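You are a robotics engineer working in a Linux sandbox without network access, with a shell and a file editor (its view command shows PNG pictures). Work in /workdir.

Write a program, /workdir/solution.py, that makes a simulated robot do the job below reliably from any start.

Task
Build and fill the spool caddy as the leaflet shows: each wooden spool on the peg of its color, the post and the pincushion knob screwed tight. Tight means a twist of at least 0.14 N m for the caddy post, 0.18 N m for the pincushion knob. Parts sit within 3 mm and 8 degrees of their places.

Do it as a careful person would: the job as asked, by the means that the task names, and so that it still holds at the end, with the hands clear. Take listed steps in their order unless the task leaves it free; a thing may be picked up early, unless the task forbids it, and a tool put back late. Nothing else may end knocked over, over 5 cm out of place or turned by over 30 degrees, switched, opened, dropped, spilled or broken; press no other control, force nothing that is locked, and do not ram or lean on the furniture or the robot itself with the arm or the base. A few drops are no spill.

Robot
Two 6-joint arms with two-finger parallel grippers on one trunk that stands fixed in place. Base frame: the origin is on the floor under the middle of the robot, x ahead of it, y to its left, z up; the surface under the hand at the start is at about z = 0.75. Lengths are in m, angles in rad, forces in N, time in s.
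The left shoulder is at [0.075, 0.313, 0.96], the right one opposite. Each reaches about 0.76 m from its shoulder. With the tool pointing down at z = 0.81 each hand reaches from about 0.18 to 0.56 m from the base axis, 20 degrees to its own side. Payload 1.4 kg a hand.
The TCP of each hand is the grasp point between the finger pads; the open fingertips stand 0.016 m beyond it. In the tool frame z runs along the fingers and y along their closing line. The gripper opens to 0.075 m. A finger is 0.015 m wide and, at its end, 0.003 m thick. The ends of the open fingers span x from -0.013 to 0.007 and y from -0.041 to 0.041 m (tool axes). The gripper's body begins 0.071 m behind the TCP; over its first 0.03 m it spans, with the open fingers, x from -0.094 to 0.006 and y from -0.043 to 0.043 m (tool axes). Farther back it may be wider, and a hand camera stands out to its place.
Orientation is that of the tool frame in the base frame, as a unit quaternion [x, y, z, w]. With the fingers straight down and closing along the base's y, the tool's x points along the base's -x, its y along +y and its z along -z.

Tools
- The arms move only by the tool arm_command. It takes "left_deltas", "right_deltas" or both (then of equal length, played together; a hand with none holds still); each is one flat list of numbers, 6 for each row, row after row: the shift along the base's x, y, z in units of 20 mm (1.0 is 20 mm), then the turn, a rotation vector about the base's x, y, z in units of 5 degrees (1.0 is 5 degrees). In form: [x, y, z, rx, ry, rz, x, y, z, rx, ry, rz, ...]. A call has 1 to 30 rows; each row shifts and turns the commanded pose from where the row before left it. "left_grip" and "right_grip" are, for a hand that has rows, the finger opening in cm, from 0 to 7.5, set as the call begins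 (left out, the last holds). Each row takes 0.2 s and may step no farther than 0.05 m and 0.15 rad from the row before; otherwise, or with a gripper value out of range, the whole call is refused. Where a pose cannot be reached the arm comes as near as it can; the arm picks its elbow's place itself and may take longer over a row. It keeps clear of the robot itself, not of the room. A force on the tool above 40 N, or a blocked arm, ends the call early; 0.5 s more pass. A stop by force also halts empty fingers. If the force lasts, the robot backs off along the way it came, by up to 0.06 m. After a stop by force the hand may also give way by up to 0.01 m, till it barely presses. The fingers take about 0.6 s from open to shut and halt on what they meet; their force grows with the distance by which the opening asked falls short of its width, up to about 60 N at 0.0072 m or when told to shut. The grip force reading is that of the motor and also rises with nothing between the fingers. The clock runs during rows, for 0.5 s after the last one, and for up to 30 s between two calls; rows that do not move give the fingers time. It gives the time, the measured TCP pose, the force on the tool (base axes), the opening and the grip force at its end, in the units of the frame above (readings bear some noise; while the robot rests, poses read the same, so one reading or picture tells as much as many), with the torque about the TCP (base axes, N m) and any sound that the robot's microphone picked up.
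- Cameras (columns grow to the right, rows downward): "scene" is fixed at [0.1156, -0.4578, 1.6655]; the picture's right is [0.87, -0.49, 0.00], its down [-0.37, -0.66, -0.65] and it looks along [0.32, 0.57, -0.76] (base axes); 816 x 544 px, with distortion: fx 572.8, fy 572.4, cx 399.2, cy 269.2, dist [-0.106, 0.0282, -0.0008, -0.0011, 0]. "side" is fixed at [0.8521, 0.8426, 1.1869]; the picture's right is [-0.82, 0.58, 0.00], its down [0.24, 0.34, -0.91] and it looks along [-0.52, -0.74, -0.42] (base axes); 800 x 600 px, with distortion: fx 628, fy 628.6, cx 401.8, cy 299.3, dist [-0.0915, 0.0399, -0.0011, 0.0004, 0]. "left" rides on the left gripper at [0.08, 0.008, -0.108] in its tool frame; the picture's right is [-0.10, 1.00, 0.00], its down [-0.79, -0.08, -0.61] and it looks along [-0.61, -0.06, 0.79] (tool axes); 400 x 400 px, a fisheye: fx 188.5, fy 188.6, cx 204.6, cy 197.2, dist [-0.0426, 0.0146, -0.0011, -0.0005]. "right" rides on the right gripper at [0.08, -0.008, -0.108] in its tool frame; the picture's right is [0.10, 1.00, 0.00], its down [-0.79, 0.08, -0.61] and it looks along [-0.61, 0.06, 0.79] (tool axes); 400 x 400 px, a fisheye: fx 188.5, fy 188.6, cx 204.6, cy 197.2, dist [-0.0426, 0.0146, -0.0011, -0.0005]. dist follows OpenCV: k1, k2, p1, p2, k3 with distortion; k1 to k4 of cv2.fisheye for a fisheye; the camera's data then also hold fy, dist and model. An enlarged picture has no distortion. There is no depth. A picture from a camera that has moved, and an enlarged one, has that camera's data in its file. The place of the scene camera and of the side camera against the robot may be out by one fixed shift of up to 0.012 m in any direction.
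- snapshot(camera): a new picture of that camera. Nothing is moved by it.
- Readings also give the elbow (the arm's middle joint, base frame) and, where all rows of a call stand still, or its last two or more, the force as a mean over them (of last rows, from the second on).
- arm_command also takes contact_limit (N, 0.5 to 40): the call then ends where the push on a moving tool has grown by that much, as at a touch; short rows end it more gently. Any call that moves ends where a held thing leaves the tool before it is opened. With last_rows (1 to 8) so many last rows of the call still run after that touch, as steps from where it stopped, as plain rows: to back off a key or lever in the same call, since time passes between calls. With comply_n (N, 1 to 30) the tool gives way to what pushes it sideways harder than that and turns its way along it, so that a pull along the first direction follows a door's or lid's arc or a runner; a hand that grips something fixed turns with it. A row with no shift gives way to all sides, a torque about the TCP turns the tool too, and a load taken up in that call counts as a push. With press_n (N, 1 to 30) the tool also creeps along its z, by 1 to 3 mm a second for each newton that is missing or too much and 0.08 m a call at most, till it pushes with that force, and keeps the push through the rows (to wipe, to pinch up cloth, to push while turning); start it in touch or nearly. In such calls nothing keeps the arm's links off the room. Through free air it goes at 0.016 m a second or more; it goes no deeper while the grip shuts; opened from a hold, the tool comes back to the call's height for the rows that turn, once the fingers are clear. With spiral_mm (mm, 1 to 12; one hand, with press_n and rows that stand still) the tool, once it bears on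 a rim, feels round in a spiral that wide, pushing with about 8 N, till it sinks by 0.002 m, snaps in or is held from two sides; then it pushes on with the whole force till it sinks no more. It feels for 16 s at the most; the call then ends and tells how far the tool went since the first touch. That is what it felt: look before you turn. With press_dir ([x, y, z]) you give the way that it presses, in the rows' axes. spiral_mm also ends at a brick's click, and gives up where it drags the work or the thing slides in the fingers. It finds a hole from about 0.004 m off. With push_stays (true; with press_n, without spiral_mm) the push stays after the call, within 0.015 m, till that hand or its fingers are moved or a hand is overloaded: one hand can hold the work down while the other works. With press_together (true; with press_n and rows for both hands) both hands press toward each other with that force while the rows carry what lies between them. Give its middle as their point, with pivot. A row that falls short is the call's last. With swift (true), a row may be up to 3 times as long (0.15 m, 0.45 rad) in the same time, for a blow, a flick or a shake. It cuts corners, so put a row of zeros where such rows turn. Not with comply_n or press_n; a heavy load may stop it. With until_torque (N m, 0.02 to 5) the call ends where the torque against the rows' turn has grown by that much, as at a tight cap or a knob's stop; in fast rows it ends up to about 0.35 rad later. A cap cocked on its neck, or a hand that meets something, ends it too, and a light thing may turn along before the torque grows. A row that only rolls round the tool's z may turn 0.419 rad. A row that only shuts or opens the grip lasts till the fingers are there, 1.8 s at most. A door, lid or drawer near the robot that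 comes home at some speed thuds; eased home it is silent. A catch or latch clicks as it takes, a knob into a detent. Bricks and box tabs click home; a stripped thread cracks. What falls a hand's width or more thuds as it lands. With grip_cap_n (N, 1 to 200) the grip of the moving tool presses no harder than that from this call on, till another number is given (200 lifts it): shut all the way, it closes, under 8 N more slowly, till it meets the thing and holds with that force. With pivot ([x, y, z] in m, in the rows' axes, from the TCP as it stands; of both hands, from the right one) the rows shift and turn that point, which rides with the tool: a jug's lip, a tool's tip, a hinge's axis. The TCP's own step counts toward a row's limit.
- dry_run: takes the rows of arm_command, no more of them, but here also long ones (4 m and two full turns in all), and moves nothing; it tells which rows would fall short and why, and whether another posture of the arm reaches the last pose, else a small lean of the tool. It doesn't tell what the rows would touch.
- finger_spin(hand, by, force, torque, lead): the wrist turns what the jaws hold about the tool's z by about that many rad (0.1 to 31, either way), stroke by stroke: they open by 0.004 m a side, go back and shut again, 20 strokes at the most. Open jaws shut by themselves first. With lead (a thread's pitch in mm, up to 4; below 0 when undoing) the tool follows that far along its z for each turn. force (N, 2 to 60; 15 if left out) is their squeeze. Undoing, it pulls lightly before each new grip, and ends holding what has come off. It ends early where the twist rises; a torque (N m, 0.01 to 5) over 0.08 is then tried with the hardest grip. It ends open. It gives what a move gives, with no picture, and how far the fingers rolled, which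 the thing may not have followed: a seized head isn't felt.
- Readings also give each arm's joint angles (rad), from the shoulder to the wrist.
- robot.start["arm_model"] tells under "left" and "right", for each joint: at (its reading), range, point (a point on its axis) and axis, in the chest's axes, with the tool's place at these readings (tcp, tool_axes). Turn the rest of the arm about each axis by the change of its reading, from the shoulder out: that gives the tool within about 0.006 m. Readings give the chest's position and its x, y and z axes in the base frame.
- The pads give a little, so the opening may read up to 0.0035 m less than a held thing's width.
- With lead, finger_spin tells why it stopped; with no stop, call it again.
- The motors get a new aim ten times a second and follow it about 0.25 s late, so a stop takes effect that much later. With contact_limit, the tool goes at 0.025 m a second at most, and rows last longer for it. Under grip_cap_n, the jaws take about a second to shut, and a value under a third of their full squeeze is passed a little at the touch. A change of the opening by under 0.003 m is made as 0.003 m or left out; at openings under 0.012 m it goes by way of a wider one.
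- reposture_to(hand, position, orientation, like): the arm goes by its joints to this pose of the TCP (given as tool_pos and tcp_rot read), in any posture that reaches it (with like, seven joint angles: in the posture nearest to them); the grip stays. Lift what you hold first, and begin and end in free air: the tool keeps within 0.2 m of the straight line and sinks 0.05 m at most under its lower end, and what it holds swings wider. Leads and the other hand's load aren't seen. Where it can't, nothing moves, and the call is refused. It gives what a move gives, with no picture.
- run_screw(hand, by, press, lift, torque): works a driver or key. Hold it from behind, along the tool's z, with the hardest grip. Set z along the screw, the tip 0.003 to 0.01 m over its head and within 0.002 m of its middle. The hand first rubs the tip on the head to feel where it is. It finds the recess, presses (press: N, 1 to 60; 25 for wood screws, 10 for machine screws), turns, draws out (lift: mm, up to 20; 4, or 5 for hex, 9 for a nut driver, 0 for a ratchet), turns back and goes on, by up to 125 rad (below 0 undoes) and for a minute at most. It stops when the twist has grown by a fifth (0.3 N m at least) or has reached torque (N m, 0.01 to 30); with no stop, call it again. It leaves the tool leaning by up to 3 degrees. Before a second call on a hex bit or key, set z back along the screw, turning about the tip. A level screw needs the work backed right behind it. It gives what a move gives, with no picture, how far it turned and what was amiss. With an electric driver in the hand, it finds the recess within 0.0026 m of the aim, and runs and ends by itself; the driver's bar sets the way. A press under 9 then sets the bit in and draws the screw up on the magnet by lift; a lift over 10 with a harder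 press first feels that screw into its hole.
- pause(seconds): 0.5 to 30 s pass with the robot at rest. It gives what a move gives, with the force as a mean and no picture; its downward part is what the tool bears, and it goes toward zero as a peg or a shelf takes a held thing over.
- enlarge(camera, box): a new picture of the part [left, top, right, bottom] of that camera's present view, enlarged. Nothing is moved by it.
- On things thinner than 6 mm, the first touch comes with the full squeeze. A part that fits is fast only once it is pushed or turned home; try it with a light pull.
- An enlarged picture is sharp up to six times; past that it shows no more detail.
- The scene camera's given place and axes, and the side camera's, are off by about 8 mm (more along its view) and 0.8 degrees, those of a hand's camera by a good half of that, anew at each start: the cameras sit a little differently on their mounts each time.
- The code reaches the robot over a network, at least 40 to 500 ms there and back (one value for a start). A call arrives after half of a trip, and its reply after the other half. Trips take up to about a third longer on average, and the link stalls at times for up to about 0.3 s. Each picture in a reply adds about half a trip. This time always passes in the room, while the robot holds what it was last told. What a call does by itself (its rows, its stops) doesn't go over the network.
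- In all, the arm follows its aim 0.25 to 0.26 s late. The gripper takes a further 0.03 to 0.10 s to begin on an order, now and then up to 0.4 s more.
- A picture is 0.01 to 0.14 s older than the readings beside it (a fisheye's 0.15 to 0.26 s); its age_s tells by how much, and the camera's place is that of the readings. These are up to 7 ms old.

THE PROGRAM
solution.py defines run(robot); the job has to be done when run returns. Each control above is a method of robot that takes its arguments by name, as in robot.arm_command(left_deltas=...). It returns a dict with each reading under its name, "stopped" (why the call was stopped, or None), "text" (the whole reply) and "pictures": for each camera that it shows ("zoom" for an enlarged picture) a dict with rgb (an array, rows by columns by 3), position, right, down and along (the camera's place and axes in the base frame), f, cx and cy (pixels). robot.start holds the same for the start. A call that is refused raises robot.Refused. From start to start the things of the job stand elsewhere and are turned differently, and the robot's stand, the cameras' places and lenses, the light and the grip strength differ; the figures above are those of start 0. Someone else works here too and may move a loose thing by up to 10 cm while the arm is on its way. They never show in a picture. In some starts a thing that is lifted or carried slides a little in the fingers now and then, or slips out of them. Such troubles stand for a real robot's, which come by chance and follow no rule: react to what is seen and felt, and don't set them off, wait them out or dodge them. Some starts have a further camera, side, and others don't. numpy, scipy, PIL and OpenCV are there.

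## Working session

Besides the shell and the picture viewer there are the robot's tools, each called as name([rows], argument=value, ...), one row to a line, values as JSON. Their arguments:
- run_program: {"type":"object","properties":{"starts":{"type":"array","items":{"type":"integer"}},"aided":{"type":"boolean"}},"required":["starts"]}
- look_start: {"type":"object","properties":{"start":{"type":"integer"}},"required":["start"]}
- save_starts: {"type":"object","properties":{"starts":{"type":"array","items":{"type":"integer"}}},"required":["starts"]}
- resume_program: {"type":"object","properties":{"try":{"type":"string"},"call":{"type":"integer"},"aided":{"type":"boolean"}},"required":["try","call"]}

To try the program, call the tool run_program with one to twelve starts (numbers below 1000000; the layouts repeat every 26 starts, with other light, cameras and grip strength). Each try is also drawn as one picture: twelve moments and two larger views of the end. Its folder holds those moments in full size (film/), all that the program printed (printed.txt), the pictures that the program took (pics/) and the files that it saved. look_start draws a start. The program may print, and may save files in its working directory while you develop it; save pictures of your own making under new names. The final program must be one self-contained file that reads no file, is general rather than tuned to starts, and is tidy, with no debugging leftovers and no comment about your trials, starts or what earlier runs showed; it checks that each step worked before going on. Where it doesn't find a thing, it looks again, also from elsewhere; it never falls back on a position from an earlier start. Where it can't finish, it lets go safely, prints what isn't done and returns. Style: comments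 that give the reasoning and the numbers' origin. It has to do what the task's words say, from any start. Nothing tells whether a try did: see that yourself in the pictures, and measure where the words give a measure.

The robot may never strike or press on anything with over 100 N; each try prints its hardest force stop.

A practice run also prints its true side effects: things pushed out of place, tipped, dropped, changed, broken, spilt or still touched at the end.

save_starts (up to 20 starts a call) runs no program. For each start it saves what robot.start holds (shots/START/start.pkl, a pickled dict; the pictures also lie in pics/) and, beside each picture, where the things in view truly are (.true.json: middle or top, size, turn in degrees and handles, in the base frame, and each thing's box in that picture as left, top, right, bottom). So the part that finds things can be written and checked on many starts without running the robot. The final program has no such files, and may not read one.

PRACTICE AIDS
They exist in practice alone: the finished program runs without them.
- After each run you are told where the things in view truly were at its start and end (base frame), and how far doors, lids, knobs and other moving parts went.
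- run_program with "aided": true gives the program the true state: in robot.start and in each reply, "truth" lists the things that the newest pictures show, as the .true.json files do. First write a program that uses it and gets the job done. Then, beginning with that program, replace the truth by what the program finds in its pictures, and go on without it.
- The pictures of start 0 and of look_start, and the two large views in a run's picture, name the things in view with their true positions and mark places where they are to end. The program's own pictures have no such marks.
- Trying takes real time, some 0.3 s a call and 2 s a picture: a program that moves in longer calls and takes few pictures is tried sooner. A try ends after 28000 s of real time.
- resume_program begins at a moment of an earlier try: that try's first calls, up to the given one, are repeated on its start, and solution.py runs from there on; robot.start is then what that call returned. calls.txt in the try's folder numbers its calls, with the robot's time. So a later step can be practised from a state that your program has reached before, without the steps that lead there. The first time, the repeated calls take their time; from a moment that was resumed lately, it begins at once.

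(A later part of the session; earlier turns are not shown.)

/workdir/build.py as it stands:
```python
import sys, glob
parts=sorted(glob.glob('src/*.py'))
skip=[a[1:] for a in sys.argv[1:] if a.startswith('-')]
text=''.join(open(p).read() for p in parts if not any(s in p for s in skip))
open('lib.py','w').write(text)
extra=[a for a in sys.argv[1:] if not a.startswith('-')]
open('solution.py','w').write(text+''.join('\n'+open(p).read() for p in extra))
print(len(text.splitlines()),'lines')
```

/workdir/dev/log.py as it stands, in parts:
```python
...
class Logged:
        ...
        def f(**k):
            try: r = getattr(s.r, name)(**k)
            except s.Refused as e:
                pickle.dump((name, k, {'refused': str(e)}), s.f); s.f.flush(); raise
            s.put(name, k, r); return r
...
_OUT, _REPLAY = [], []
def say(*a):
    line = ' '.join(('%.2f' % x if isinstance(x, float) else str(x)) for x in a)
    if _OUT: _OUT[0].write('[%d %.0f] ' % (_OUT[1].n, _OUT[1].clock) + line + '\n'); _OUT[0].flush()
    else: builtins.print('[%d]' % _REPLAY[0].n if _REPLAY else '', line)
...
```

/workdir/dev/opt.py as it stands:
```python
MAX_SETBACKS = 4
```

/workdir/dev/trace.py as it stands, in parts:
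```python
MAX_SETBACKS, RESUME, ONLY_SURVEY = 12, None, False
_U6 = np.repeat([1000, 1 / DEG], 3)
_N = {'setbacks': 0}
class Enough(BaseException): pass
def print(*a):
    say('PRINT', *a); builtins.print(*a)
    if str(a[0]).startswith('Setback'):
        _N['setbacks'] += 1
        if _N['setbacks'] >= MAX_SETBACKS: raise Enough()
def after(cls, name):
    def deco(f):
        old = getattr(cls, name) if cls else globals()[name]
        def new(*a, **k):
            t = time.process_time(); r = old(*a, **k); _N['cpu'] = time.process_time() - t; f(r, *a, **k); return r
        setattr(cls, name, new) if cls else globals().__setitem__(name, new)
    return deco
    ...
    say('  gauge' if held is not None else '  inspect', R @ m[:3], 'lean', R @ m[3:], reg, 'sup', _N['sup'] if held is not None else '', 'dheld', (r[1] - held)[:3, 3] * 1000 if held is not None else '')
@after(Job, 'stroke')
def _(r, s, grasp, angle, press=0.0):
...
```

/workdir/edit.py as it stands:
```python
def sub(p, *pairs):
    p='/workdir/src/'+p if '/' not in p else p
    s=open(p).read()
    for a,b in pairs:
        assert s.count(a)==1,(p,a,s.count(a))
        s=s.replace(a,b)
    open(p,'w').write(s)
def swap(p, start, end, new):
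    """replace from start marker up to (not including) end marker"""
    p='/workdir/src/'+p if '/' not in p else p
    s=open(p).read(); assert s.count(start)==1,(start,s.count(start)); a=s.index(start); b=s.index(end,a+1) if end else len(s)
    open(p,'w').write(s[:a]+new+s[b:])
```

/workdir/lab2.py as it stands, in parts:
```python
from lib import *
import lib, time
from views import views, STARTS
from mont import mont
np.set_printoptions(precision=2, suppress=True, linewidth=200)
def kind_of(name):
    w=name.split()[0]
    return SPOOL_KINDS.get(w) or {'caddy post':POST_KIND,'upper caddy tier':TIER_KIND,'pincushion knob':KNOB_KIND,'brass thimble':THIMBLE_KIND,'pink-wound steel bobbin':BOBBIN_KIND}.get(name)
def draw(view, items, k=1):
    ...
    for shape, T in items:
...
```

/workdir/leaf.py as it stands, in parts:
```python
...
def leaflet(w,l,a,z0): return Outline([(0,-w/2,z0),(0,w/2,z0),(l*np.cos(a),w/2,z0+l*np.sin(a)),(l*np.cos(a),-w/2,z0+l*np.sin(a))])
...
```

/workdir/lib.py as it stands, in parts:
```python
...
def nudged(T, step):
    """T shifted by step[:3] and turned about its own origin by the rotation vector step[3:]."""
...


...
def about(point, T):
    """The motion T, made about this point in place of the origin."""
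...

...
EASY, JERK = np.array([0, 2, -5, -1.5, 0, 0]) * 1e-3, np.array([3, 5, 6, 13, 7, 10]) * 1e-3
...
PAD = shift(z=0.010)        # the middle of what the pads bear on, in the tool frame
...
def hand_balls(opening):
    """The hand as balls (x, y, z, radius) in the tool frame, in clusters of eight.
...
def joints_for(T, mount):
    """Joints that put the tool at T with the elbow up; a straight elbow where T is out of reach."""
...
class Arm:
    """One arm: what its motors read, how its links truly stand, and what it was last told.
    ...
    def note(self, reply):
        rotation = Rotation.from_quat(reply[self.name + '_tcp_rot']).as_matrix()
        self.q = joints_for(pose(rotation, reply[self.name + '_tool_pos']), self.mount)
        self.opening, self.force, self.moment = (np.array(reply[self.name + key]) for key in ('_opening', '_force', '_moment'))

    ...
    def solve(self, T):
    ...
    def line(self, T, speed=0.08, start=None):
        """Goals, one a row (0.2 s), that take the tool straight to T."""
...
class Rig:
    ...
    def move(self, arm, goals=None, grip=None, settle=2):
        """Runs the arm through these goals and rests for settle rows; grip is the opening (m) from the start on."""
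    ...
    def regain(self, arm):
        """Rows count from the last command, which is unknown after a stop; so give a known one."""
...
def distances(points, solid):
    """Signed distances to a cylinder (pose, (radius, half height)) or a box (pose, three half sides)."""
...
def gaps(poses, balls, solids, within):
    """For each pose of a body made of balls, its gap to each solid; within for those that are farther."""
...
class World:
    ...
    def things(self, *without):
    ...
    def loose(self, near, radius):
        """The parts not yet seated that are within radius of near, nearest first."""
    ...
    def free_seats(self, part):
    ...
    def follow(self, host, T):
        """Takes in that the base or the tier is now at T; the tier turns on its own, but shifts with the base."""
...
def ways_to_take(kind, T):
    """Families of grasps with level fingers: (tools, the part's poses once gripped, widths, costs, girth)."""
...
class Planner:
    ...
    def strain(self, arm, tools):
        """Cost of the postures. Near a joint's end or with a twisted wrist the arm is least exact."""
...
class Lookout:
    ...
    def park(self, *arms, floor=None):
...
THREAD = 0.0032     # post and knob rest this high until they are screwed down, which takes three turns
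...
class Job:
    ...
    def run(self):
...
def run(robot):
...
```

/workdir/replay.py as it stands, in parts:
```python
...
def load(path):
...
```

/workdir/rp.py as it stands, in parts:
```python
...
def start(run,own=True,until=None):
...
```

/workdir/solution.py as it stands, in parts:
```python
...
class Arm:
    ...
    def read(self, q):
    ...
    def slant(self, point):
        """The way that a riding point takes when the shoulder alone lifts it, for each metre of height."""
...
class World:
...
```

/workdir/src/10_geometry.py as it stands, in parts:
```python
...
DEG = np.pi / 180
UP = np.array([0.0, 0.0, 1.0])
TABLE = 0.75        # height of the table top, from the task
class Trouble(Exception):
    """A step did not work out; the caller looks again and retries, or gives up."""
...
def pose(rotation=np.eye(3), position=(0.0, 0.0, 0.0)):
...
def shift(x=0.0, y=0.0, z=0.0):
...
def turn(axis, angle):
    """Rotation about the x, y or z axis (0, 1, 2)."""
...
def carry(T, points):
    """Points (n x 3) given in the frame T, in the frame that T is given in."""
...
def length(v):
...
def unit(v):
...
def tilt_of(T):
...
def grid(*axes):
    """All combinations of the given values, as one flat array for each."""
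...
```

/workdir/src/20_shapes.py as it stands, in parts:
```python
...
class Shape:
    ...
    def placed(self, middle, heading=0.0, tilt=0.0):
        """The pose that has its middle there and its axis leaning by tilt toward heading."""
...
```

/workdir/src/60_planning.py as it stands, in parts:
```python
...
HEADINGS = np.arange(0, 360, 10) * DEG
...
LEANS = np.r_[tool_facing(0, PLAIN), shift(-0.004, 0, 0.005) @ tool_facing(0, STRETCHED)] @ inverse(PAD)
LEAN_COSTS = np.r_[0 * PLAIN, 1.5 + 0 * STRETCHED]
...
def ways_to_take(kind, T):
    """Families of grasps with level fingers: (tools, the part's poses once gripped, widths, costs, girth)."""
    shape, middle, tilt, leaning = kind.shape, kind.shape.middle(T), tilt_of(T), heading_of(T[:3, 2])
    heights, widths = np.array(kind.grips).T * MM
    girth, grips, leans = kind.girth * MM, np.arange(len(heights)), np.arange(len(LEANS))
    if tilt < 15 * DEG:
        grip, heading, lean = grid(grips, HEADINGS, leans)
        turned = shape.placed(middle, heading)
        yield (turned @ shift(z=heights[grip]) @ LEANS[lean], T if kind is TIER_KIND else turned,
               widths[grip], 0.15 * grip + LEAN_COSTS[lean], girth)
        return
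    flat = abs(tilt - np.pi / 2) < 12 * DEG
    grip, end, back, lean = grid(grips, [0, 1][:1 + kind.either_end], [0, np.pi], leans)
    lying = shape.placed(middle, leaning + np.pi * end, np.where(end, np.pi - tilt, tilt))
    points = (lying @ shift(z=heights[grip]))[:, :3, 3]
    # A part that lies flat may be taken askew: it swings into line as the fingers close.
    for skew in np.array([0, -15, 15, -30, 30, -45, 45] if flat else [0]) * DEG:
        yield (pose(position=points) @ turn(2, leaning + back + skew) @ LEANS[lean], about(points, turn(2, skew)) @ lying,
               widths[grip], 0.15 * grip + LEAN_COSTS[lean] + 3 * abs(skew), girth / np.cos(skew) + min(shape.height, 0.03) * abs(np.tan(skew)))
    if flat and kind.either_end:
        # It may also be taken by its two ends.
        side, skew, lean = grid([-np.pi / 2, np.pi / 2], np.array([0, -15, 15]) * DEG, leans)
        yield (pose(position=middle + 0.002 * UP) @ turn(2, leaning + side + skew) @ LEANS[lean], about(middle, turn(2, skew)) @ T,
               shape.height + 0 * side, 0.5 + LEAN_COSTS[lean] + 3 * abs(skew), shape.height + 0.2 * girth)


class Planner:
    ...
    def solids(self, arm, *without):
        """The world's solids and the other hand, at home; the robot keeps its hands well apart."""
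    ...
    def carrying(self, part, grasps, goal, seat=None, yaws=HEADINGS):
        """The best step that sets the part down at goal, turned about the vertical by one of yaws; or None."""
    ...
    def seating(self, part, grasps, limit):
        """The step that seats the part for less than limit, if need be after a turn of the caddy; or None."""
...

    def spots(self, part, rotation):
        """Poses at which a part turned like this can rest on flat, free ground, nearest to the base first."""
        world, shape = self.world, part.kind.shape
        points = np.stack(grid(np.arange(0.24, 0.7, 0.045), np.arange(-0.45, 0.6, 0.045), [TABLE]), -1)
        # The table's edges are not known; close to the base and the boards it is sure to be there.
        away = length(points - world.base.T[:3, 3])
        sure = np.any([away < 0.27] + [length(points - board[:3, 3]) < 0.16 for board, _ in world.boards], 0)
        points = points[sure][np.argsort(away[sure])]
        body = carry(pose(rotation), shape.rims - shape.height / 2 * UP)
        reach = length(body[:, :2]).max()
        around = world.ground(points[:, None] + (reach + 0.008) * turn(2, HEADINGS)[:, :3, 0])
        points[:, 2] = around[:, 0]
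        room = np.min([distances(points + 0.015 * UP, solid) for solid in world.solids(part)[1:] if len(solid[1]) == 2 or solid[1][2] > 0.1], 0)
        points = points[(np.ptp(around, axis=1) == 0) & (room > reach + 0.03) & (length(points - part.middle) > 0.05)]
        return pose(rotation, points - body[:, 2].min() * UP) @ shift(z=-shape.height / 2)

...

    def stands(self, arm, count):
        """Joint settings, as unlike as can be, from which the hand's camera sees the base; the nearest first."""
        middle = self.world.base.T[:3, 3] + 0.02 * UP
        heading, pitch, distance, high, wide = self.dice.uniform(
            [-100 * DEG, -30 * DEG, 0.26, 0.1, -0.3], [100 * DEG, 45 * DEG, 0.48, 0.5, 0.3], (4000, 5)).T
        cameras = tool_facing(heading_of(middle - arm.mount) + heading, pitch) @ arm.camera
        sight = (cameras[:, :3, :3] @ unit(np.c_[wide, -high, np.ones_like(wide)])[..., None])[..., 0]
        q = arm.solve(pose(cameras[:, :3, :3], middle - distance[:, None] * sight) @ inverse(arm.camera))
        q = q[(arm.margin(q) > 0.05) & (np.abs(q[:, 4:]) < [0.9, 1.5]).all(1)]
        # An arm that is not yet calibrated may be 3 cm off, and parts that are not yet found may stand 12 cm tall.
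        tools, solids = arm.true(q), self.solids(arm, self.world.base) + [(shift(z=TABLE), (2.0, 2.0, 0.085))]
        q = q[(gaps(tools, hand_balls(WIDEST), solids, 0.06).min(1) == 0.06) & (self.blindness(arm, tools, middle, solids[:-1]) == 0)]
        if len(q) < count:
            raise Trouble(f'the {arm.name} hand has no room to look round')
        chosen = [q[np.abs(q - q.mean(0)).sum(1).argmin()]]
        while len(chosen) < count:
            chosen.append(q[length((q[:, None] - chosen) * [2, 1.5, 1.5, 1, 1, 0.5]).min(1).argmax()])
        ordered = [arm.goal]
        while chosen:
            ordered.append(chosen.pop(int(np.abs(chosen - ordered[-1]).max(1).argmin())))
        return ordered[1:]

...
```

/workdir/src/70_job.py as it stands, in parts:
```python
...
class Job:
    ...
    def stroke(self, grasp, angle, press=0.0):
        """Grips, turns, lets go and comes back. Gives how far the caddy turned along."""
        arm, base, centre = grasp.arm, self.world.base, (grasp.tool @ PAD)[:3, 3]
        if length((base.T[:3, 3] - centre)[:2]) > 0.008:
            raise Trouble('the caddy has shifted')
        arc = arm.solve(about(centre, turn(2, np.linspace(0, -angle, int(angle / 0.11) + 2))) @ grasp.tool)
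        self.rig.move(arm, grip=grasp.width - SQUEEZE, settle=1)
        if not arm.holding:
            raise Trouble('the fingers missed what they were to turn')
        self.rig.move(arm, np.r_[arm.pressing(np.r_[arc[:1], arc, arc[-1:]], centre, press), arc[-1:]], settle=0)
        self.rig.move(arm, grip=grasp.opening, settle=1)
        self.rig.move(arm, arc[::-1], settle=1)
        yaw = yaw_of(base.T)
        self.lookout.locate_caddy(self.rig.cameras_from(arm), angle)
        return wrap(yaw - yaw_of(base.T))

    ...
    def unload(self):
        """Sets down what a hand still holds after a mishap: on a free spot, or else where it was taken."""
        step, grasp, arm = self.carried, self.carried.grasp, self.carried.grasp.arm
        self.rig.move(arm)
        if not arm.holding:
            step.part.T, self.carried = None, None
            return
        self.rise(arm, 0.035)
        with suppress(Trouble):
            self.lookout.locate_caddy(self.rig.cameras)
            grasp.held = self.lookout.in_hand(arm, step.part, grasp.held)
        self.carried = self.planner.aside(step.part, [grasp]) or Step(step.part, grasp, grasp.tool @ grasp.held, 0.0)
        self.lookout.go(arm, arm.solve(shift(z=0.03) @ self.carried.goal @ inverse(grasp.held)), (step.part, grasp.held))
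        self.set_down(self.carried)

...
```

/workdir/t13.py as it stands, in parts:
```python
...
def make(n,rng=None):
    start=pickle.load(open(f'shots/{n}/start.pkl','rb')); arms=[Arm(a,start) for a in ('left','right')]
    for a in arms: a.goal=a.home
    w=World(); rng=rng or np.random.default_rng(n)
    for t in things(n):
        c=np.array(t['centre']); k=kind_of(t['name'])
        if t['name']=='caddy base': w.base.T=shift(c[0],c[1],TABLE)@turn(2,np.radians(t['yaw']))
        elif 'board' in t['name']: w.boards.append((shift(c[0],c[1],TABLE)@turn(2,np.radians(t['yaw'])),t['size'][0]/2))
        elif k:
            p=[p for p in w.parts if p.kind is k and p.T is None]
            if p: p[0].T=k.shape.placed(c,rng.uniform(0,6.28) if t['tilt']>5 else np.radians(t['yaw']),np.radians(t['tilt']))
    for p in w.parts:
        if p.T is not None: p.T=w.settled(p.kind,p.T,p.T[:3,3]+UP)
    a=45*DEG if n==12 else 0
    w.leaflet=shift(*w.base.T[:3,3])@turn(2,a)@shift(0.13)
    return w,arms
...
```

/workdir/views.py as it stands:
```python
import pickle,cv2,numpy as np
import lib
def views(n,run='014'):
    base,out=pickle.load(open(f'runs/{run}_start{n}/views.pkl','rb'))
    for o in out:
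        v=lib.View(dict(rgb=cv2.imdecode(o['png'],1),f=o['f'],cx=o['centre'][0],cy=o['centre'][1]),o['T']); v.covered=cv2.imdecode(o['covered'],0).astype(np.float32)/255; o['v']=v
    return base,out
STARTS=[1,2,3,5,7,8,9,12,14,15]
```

```bash
cd /workdir && cat > /tmp/e1.py <<'EOF'
from edit import *
swap('60_planning.py', "    def spots(self, part, rotation):", "    def stands(self, arm, count):", '''    def spots(self, part, heading=0.0, tilt=0.0):
        """Poses at which a part turned like this can rest on flat, free ground, nearest to the base first."""
        world, shape = self.world, part.kind.shape
        points = np.stack(grid(np.arange(0.24, 0.7, 0.04), np.arange(-0.48, 0.6, 0.04), [TABLE]), -1)
        points = points[np.argsort(length(points - world.base.T[:3, 3]))]
        body = carry(shape.placed(np.zeros(3), heading, tilt), shape.rims)
        outlines = points[:, None] + body * [1, 1, 0] + 0.008 * unit(body * [1, 1, 0])
        ground = world.ground(outlines)
        room = np.min([distances(outlines + 0.024 * UP, solid).min(1) for solid in world.solids(part)[1:] if len(solid[1]) == 2 or solid[1][2] > 0.1], 0)
        # The base stands within 0.1 m of the middle of a table of 1.2 by 0.75 m that is square to the leaflet.
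        local = (outlines - world.base.T[:3, 3]) @ world.leaflet[:3, :2]
        fit = (local[..., 0].min(1) > -0.33) & (np.abs(local[..., 1]).max(1) < 0.48) & (np.ptp(ground, axis=1) == 0) & (room > 0.022)
        points[:, 2] = ground[:, 0] - body[:, 2].min()
        return shape.placed(points[fit], heading, tilt)

    def staging(self, part, grasps, goals, onward, yaws=HEADINGS):
        """The best step to one of the first few resting poses that will do, counting the cost that onward finds from there."""
        steps = filter(None, (self.carrying(part, grasps, goal, yaws=yaws) for goal in goals))
        rated = (replace(step, cost=step.cost + onward(step.goal)) for step in islice(steps, 30))
        return min(islice((step for step in rated if step.cost < np.inf), 5), key=lambda step: step.cost, default=None)

    def seating_cost(self, part, T, limit):
        step = self.seating(part, self.grasps(part, T), limit)
        return step.cost + step.spin if step else np.inf

    def fetching(self, part, grasps, limit):
        """For a part that lies beyond a grasp that stands it up: the step that lays it down better."""
        def onward(T):
            middle = part.kind.shape.middle(T)
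            raising = self.carrying(part, self.grasps(part, T), shift(*middle[:2], self.world.ground(middle)))
            return min(self.seating_cost(part, T, limit), raising.cost + 3 if raising else np.inf)

        goals = np.concatenate([self.spots(part, heading, np.pi / 2) for heading in HEADINGS[::3]])
        # Close to an arm the hand can lean back as well as forward. Chance mixes places and headings.
        away = np.min([length((goals[:, :3, 3] - arm.mount)[:, :2]) for arm in self.arms], 0)
        return self.staging(part, grasps, goals[np.argsort(away + 0.2 * self.dice.random(len(goals)))], onward, [0.0])

    def next_step(self, part, limit):
        """The next step toward the part's seat: straight there, or by way of a spot where it is taken anew."""
        grasps = self.grasps(part, part.T)
        for limit in (limit, 2 * limit, np.inf) if grasps else ():
            good = [grasp for grasp in grasps if grasp.cost < limit]
            step = (self.seating(part, good, limit)
                    or self.staging(part, good, self.spots(part), lambda T: self.seating_cost(part, T, limit))
                    or tilt_of(part.T) > 15 * DEG and self.fetching(part, good, limit))
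            if step:
                return step
        return None

    def aside(self, part, grasps, clear_of):
        """The step that just sets the part down on a free spot away from clear_of, standing if it can; or None."""
        for tilt in 0.0, np.pi / 2:
            goals = self.spots(part, tilt=tilt)
            step = self.staging(part, grasps, goals[length(goals[:, :3, 3] - clear_of) > 0.15], lambda T: 0.0)
            if step:
                return step
        return None

    def clearing(self, part):
        """The step that takes away a loose part which keeps the hand from this one; or None."""
        others = [(other, other.T) for other in self.world.loose(part.middle, 0.22) if other is not part]
        culprit = None
        for other, _ in others[:4]:
            other.T = None
            if self.next_step(part, 8):
                culprit = other
                break
        for other, T in others:
            other.T = T
        return culprit and self.aside(culprit, self.grasps(culprit, culprit.T), part.middle)

''')
sub('70_job.py', ("self.planner.aside(step.part, [grasp]) or", "self.planner.aside(step.part, [grasp], self.world.base.middle) or"),
 ('''        arm, base, centre = grasp.arm, self.world.base, (grasp.tool @ PAD)[:3, 3]
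        if length((base.T[:3, 3] - centre)[:2]) > 0.008:
            raise Trouble('the caddy has shifted')
''', '''        arm, base = grasp.arm, self.world.base
        # Each grip pulls the caddy back under the hand. Following it every time would let it wander.
        off = (base.T - grasp.tool @ PAD)[:3, 3] * [1, 1, 0]
        if length(off) > 0.02:
            raise Trouble('the caddy has shifted')
        if length(off) > 0.005:
            grasp.tool = pose(position=off - 0.002 * unit(off)) @ grasp.tool
            self.rig.move(arm, arm.line(grasp.tool))
        centre = (grasp.tool @ PAD)[:3, 3]
'''))
EOF
PYTHONPATH=. python3 /tmp/e1.py; sed -n 1,30p src/10_geometry.py; grep -n "def placed" -A8 src/20_shapes.py; grep -n "rims" src/20_shapes.py
```

```text
from contextlib import suppress
from dataclasses import dataclass, replace
from functools import cached_property
from itertools import combinations_with_replacement

import cv2
import numpy as np
from scipy.optimize import least_squares
from scipy.spatial.transform import Rotation

MM = 0.001
DEG = np.pi / 180
UP = np.array([0.0, 0.0, 1.0])
TABLE = 0.75        # height of the table top, from the task


class Trouble(Exception):
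    """A step did not work out; the caller looks again and retries, or gives up."""


# ---------------------------------------------------------------------------------------------
# Poses: 4 x 4 matrices in the robot's base frame. Most helpers also take stacks of them.
# ---------------------------------------------------------------------------------------------

def pose(rotation=np.eye(3), position=(0.0, 0.0, 0.0)):
    rotation, position = np.asarray(rotation), np.asarray(position)
    T = np.zeros(np.broadcast_shapes(rotation.shape[:-2], position.shape[:-1]) + (4, 4))
    T[..., :3, :3], T[..., :3, 3], T[..., 3, 3] = rotation, position, 1.0
    return T

38:    def placed(self, middle, heading=0.0, tilt=0.0):
39-        """The pose that has its middle there and its axis leaning by tilt toward heading."""
40-        return pose(position=middle) @ turn(2, heading) @ turn(1, tilt) @ shift(z=-self.height / 2)
41-
42-    def around(self, T, margin):
43-        """Points that span the shape and a margin."""
44-        return ball(self.middle(T), self.span + margin)
45-
46-    def moved(self, dx, dy, dz):
33:        self.rims = np.vstack([np.c_[x + r * c, y + r * s, z + 0 * c] for x, y, r, z in self.rings])
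```

```bash
cd /workdir && sed -i 's/^from itertools import combinations_with_replacement/from itertools import combinations_with_replacement, islice/' src/10_geometry.py && python3 build.py && cat > t19.py <<'EOF'
# lying parts at all headings: does the planner get them seated?
from t13 import *
for n in map(int,sys.argv[1:]):
    w0,_=make(n); lying=[i for i,p in enumerate(w0.parts) if p.T is not None and tilt_of(p.T)>1.2]
    for i in lying:
        out=[]; worst=0
        for h in np.arange(0,180 if w0.parts[i].kind.either_end else 360,45):
            w,arms=make(n); P=Planner(w,arms)
            for p in w.parts[:i]:
                p.seat=w.free_seats(p)[0]; p.T=p.seat.pose; p.tight=True
            p=w.parts[i]; p.T=p.kind.shape.placed(p.middle,np.radians(h),tilt_of(p.T)); txt=''
            for k in range(6):
                t1=time.time(); s=P.next_step(p,4+k); worst=max(worst,time.time()-t1)
                if not s: txt+='FAIL(%d)'%len(P.grasps(p,p.T)); break
                if s.spin: w.follow(w.base,w.base.T@turn(2,-s.spin)); txt+='T'; continue
                p.T=s.goal; txt+=s.grasp.arm.name[0].upper()+('%.0f'%s.cost if s.seat else 'u' if tilt_of(p.T)<0.2 else 'f')
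                if s.seat: break
            out.append(txt)
        print(n,w0.parts[i].kind.name[:9],w0.parts[i].middle[:2].round(2),' '.join(out),'%.0fs'%worst,flush=True)
EOF
export OMP_NUM_THREADS=1; (timeout 560 python3 t19.py 3 0 1 2 4 5 6 7 > /tmp/o1 2>&1 & timeout 560 python3 t19.py 8 9 10 11 12 13 14 15 > /tmp/o2 2>&1; wait); cat /tmp/o1 /tmp/o2
```

```text
2167 lines
3 caddy pos [0.57 0.51] LfL0 LfR1 L3 L1 L2 L2 L1 L4 14s
3 green spo [0.45 0.45] TL4 TL4 L3 L3 2s
0 caddy pos [0.61 0.27] LfL0 LfL0 L4 L3 L2 L2 L3 LfL1 9s
0 purple sp [0.49 0.44] L3 L3 L1 L1 1s
1 caddy pos [0.37 0.31] L2 L2 L1 L2 L3 L2 L2 L2 1s
2 caddy pos [0.61 0.44] LfL0 LfL1 LuL0 L2 L2 L3 L4 LfR1 11s
4 caddy pos [0.33 0.38] L1 L1 L1 L1 L3 L2 L1 L1 1s
5 caddy pos [0.69 0.37] LfR1 LfL1 LuL0 L3 L3 L3 LuL0 LfR1 9s
5 red spool [0.41 0.25] L2 L3 L2 L2 1s
6 caddy pos [0.41 0.22] L1 L2 L2 L3 L2 L1 L1 L1 1s
6 purple sp [0.5  0.46] L2 L2 L1 L1 1s
7 caddy pos [0.59 0.45] LfL1 LfL0 LuL0 L3 L3 L3 L3 LfL1 10s
7 bobbin [ 0.55 -0.16] RuR2 RuR2 R2 R3 6s
8 caddy pos [0.4  0.28] L1 L1 L1 L2 L2 L2 L1 L1 1s
8 bobbin [ 0.5  -0.22] R4 R4 R3 R3 1s
9 caddy pos [0.57 0.31] LfL0 LuL0 L3 L3 L2 L3 L2 LfL0 16s
9 purple sp [0.46 0.51] L2 L2 L1 L1 1s
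10 caddy pos [0.3  0.22] L1 L1 L1 L2 L3 L2 L2 L2 1s
11 caddy pos [0.38 0.1 ] L1 L1 L2 R2 R2 L1 L1 R1 1s
12 caddy pos [0.49 0.48] LfL1 LfL0 LfL1 LfL0 L3 L2 L2 LfL1 10s
12 bobbin [ 0.71 -0.02] RuL2 RuL2 RfL2 RfL2 8s
13 caddy pos [0.58 0.32] LfL1 LuL0 L2 L2 L2 L3 L2 L4 8s
13 green spo [0.47 0.54] L3 L3 L4 L2 1s
14 caddy pos [0.54 0.35] LfL0 LfL1 LuL0 LuL0 L3 LuL0 LuL0 LfL1 12s
14 green spo [0.51 0.34] LuR0 TL4 L3 TL3 13s
14 red spool [0.47 0.08] L2 L1 L2 L2 2s
15 caddy pos [0.6  0.47] LfL0 LfL0 L3 L1 L3 L3 L3 LfR1 9s
15 orange sp [0.66 0.35] L4 LfR0 LuR0 L3 15s
```

```bash
cd /workdir; grep "real time" runs/01[4-9]*/say.txt | sed 's/  */ /g' | cut -c1-90; ls -ld --time-style=full-iso runs/01[4-9]* | awk '{print $7,$9}' | cut -c1-8,19-; ls -l --time-style=full-iso runs/014_start0 | cut -c30-
```

```text
runs/014_start1/say.txt:[131 129] real time 237.56
runs/014_start12/say.txt:[129 136] real time 260.35
runs/014_start14/say.txt:[131 196] real time 274.25
runs/014_start15/say.txt:[131 163] real time 287.63
runs/014_start2/say.txt:[131 127] real time 252.11
runs/014_start3/say.txt:[131 136] real time 263.60
runs/014_start5/say.txt:[131 163] real time 265.85
runs/014_start7/say.txt:[122 122] real time 223.30
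runs/014_start8/say.txt:[131 168] real time 268.44
runs/014_start9/say.txt:[131 168] real time 258.78
runs/015_start4/say.txt:[209 228] real time 214.39
runs/016_start4/say.txt:[209 420] real time 504.80
runs/017_start4/say.txt:[113 331] real time 429.53
runs/018_start4/say.txt:[164 193] real time 417.40
runs/019_start0/say.txt:[716 806] real time 2256.05
runs/019_start3/say.txt:[211 269] real time 669.62
runs/019_start4/say.txt:[404 544] real time 1334.79
runs/019_start9/say.txt:[746 1038] real time 2675.80
02:49:46 runs/014_start1
02:49:53 runs/014_start12
02:49:58 runs/014_start14
02:50:01 runs/014_start15
02:49:50 runs/014_start2
02:49:53 runs/014_start3
02:49:57 runs/014_start5
02:49:59 runs/014_start7
02:49:47 runs/014_start8
02:49:50 runs/014_start9
03:07:56 runs/015_start4
03:19:24 runs/016_start4
03:30:12 runs/017_start4
04:17:37 runs/018_start4
05:06:53 runs/019_start0
04:39:36 runs/019_start3
04:51:00 runs/019_start4
05:13:46 runs/019_start9ls: cannot access 'runs/014_start0': No such file or directory
```

```bash
cd /workdir && python3 - <<'EOF'
s=open('dev/trace.py').read()
s=s.replace("@after(Job, 'stroke')", '''@after(Rig, 'jog')
def _(r, s, arm, change, rows=1):
    _N.setdefault('jogs', []).append((''.join(str(j + 1) for j in np.nonzero(change)[0]), arm.tool.copy()))
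@after(Job, 'enter')
def _(r, s, grasp, tip):
    sl = grasp.arm.slant(grasp.foot); out = []
    for name, tool in _N.pop('jogs', []):
        off = (tool @ grasp.held)[:3, 3] - tip; out.append('%s:%.1f@%.0f' % (name, length((off - off[2] * sl)[:2]) * 1000, off[2] * 1000))
    say('  enter', 'OK' if r else 'BLOCKED', ' '.join(out))
@after(Job, 'stroke')''')
s=s.replace("def after(cls, name):", '''def check_clock():
    if _OUT and _OUT[1].clock > MAX_CLOCK: raise Enough()
def after(cls, name):''').replace("f(r, *a, **k); return r","f(r, *a, **k); check_clock(); return r").replace("MAX_SETBACKS, RESUME, ONLY_SURVEY = 12, None, False","MAX_SETBACKS, RESUME, ONLY_SURVEY, MAX_CLOCK = 12, None, False, 3000")
open('dev/trace.py','w').write(s)
open('dev/opt.py','w').write('''MAX_SETBACKS, MAX_CLOCK = 7, 1250
_ready = World.ready_for
def _ready_for(w, part):
    i = w.parts.index(part); k = int(abs(w.leaflet[0, 3]) * 1e5) % 7
    return _ready(w, part) and not (1 <= i <= 7 and (i - 1 - k) % 7 > 1)
World.ready_for = _ready_for
''')
EOF
python3 build.py dev/log.py dev/trace.py dev/opt.py; cp -r src bak/src_c7a; python3 -m pyflakes solution.py 2>/dev/null | head
```

```text
2167 lines
```

```bash
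cd /workdir && cat > fake.py <<'EOF'
# runs the Job logic against a kinematic stand-in (no pictures), to catch coding errors and planning dead ends
import sys,time,pickle,numpy as np
import lib
from lib import *
import t13
class Fake:
    class Refused(Exception): pass
    def __init__(s,n):
        s.start=pickle.load(open(f'shots/{n}/start.pkl','rb')); s.A={a:Arm(a,s.start) for a in ('left','right')}; s.clock=0; s.calls=0
        s.cmd={a:A.read(A.q) for a,A in s.A.items()}; s.q={a:A.q for a,A in s.A.items()}; s.open={a:0.075 for a in s.A}; s.rng=np.random.default_rng(n)
    def reply(s):
        r={'stopped':None,'text':''}; s.calls+=1; s.clock+=0.8
        for a,A in s.A.items():
            T=A.read(s.q[a]); r.update({a+'_tool_pos':T[:3,3],a+'_tcp_rot':Rotation.from_matrix(T[:3,:3]).as_quat(),a+'_opening':s.open[a],a+'_force':np.zeros(3),a+'_moment':np.zeros(3)})
        return r
    def follow(s,a):
        c=joints_for(s.cmd[a],s.A[a].mount)-EASY; lag=np.array([6,18,16,13.5,13,11])*1e-3+s.rng.normal(0,0.001,6); s.q[a]=np.clip(s.q[a],c-lag,c+lag)
    def reposture_to(s,hand,position,orientation):
        s.cmd[hand]=pose(Rotation.from_quat(orientation).as_matrix(),position); s.follow(hand); return s.reply()
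    def arm_command(s,**k):
        for a in s.A:
            if a+'_deltas' in k:
                rows=np.reshape(k[a+'_deltas'],(-1,6))*np.repeat([0.02,5*DEG],3); assert 1<=len(rows)<=30 and length(rows[:,:3]).max()<=0.05 and length(rows[:,3:]).max()<=0.15
                if a+'_grip' in k:
                    g=k[a+'_grip']/100; p=s.job.rig.arms[a=='right'].tool[:3,3]
                    near=any(length(t.middle-p)<0.04 for t in s.job.world.things())
                    s.open[a]=g+0.009 if near and g<s.open[a]-0.01 and len(rows)<4 else g
                for r in rows: s.cmd[a]=nudged(s.cmd[a],r); s.follow(a); s.clock+=0.2
        return s.reply()
def play(n):
    R=Fake(n); job=R.job=Job(R); w,_=t13.make(n); W=job.world; W.boards,W.leaflet,W.base.T=w.boards,w.leaflet,w.base.T
    for p,o in zip(W.parts,w.parts): p.T=o.T
    L=job.lookout; count=[0]
    def survey():
        for arm in job.rig.arms: job.rig.regain(arm)
        L.park(*job.rig.arms)
    L.survey=survey; L.review=lambda *a:None; L.confirm=lambda *a:True; L.in_hand=lambda arm,part,held:held
    def hunt(p): raise Trouble('unknown')
    L.hunt=hunt
    def gauge(arm,part,seat,held=None): return (arm.tool@held,held) if held is not None else (shift(z=THREAD if part.press and not count[0] else 0)@seat.pose,None)
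    L.gauge=gauge
    def locate(names,turned=0.0):
        if turned and turned!=np.pi/2:
            count[0]+=1
            if count[0]>3: W.follow(W.base,W.base.T@turn(2,-turned+3*DEG))
    L.locate_caddy=locate
    old=job.put_on
    def put_on(step):
        if step.part.press: count[0]=0
        old(step); count[0]+=not step.part.press
    job.put_on=put_on; t=time.time(); job.run(); print(n,'clock %.0f calls %d cpu %.0f'%(R.clock,R.calls,time.time()-t),flush=True)
for n in map(int,sys.argv[1:]): play(n)
EOF
cat lab2.py | head -5; export OMP_NUM_THREADS=1; (timeout 560 python3 fake.py 0 1 2 3 4 5 6 7 > /tmp/o1 2>&1 & timeout 560 python3 fake.py 8 9 10 11 12 13 14 15 > /tmp/o2 2>&1; wait); cat /tmp/o1 /tmp/o2 | uniq -c
```

```text
from lib import *
import lib, time
from views import views, STARTS
from mont import mont
np.set_printoptions(precision=2, suppress=True, linewidth=200)
      1 The caddy is built and filled.
      1 0 clock 628 calls 224 cpu 14
      1 The caddy is built and filled.
      1 1 clock 596 calls 217 cpu 14
     10 Setback: no hand can get at the blue spool.
      1 Not done: blue spool.
      1 2 clock 568 calls 206 cpu 12
      1 The caddy is built and filled.
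      1 3 clock 625 calls 221 cpu 17
      1 Setback: no hand can get at the pincushion knob.
      1 The caddy is built and filled.
      1 4 clock 587 calls 212 cpu 13
      1 The caddy is built and filled.
      1 5 clock 679 calls 237 cpu 24
      1 The caddy is built and filled.
      1 6 clock 653 calls 237 cpu 15
      1 The caddy is built and filled.
      1 7 clock 688 calls 248 cpu 40
      1 The caddy is built and filled.
      1 8 clock 589 calls 214 cpu 15
      1 The caddy is built and filled.
      1 9 clock 601 calls 216 cpu 19
      1 The caddy is built and filled.
      1 10 clock 585 calls 213 cpu 14
      1 The caddy is built and filled.
      1 11 clock 654 calls 233 cpu 15
      1 The caddy is built and filled.
      1 12 clock 597 calls 225 cpu 34
      1 The caddy is built and filled.
      1 13 clock 590 calls 216 cpu 16
      1 The caddy is built and filled.
      1 14 clock 664 calls 236 cpu 35
      1 The caddy is built and filled.
      1 15 clock 684 calls 241 cpu 49
```

```bash
cd /workdir && cat > /tmp/a3.py <<'EOF'
import sys; sys.path.insert(0,'/workdir')
from t13 import *
w,arms=make(2); P=Planner(w,arms); p=w.parts[7]
print(w.base.middle, p.middle, tilt_of(p.T)/DEG, [(b[:2,3],h) for b,h in w.boards])
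for t in things(2):
    if 'leaf' in t['name'] or 'blue' in t['name']: print(t)
for o in w.parts[:7]: o.seat=w.free_seats(o)[0]; o.T=o.seat.pose; o.tight=True
arm=arms[0]
for tools,gripped,widths,liking,girth in ways_to_take(p.kind,p.T):
    c=P.strain(arm,tools); able=c<np.inf; print(able.sum())
    sol=P.solids(arm,p)
    g=gaps(tools[able],hand_balls(girth+0.007),sol,0.02)
    best=np.argsort(-g.min(1))[:5]
    for b in best: print(g[b].min()*1000, sol[g[b].argmin()][1], arm.solve(tools[able][b]))
EOF
python3 /tmp/a3.py; python3 -c "
import cv2,numpy as np
a=cv2.imread('/workdir/shots/2/pics/000_scene.png'); b=cv2.imread('/workdir/shots/2/pics/000_left.png'); cv2.imwrite('/workdir/v/a.png',np.hstack([a,cv2.resize(b,(544,544))]))"
```

```text
[0.55 0.1  0.77] [0.65 0.25 0.77] 62.0 [(array([0.53, 0.32]), 0.095)]
{'name': 'blue wooden spool', 'centre': [0.646, 0.254, 0.772], 'size': [0.03, 0.029, 0.04], 'yaw': 73.0, 'tilt': 62, 'foot_top_z': [0.745, 0.799], 'box': [359, 150, 381, 175]}
0
```

View /workdir/v/a.png

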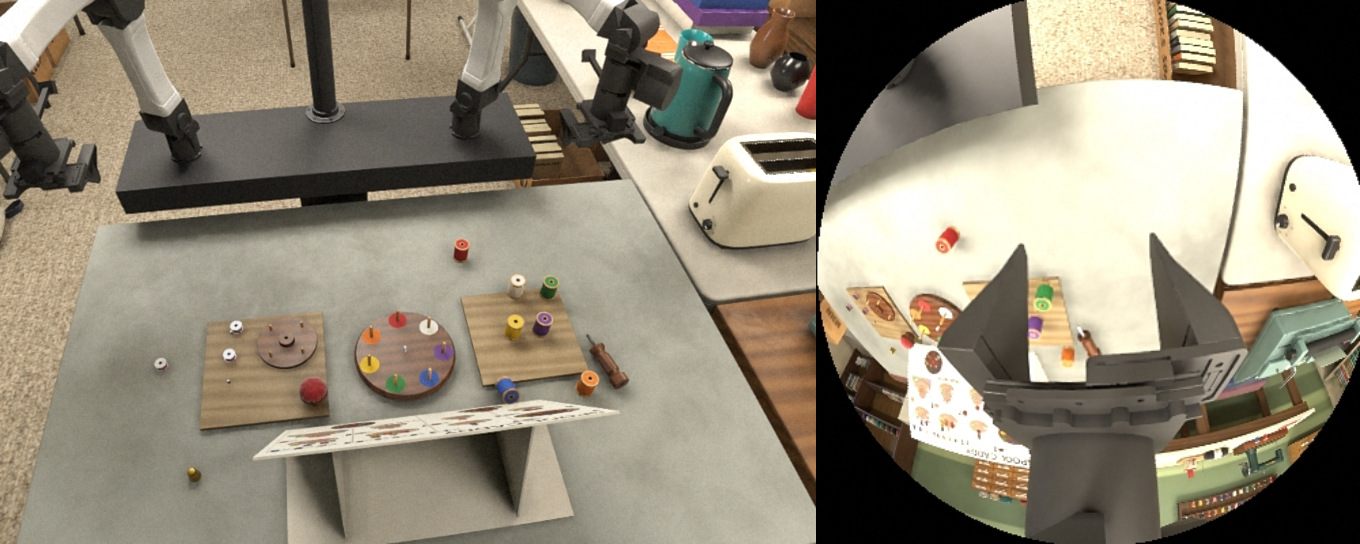

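```bash
cd /workdir && cat > /tmp/e1.py <<'EOF'
from edit import *
sub('60_planning.py', ('''    # A part that lies flat may be taken askew: it swings into line as the fingers close.
    for skew in np.array([0, -15, 15, -30, 30, -45, 45] if flat else [0]) * DEG:
        yield (pose(position=points) @ turn(2, leaning + back + skew) @ LEANS[lean], about(points, turn(2, skew)) @ lying,
               widths[grip], 0.15 * grip + LEAN_COSTS[lean] + 3 * abs(skew), girth / np.cos(skew) + min(shape.height, 0.03) * abs(np.tan(skew)))''',
'''    # A part may be taken askew: it swings into line as the fingers close. One that leans on something may topple then.
    for skew in np.array([0, -15, 15, -30, 30, -45, 45]) * DEG:
        yield (pose(position=points) @ turn(2, leaning + back + skew) @ LEANS[lean], about(points, turn(2, skew)) @ lying, widths[grip],
               0.15 * grip + LEAN_COSTS[lean] + (3 if flat else 6) * abs(skew), girth / np.cos(skew) + min(shape.height, 0.03) * abs(np.tan(skew)))'''))
EOF
PYTHONPATH=. python3 /tmp/e1.py; python3 build.py dev/log.py dev/trace.py dev/opt.py; OMP_NUM_THREADS=1 python3 fake.py 2
```

```text
2167 lines
The caddy is built and filled.
2 clock 624 calls 225 cpu 33
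```

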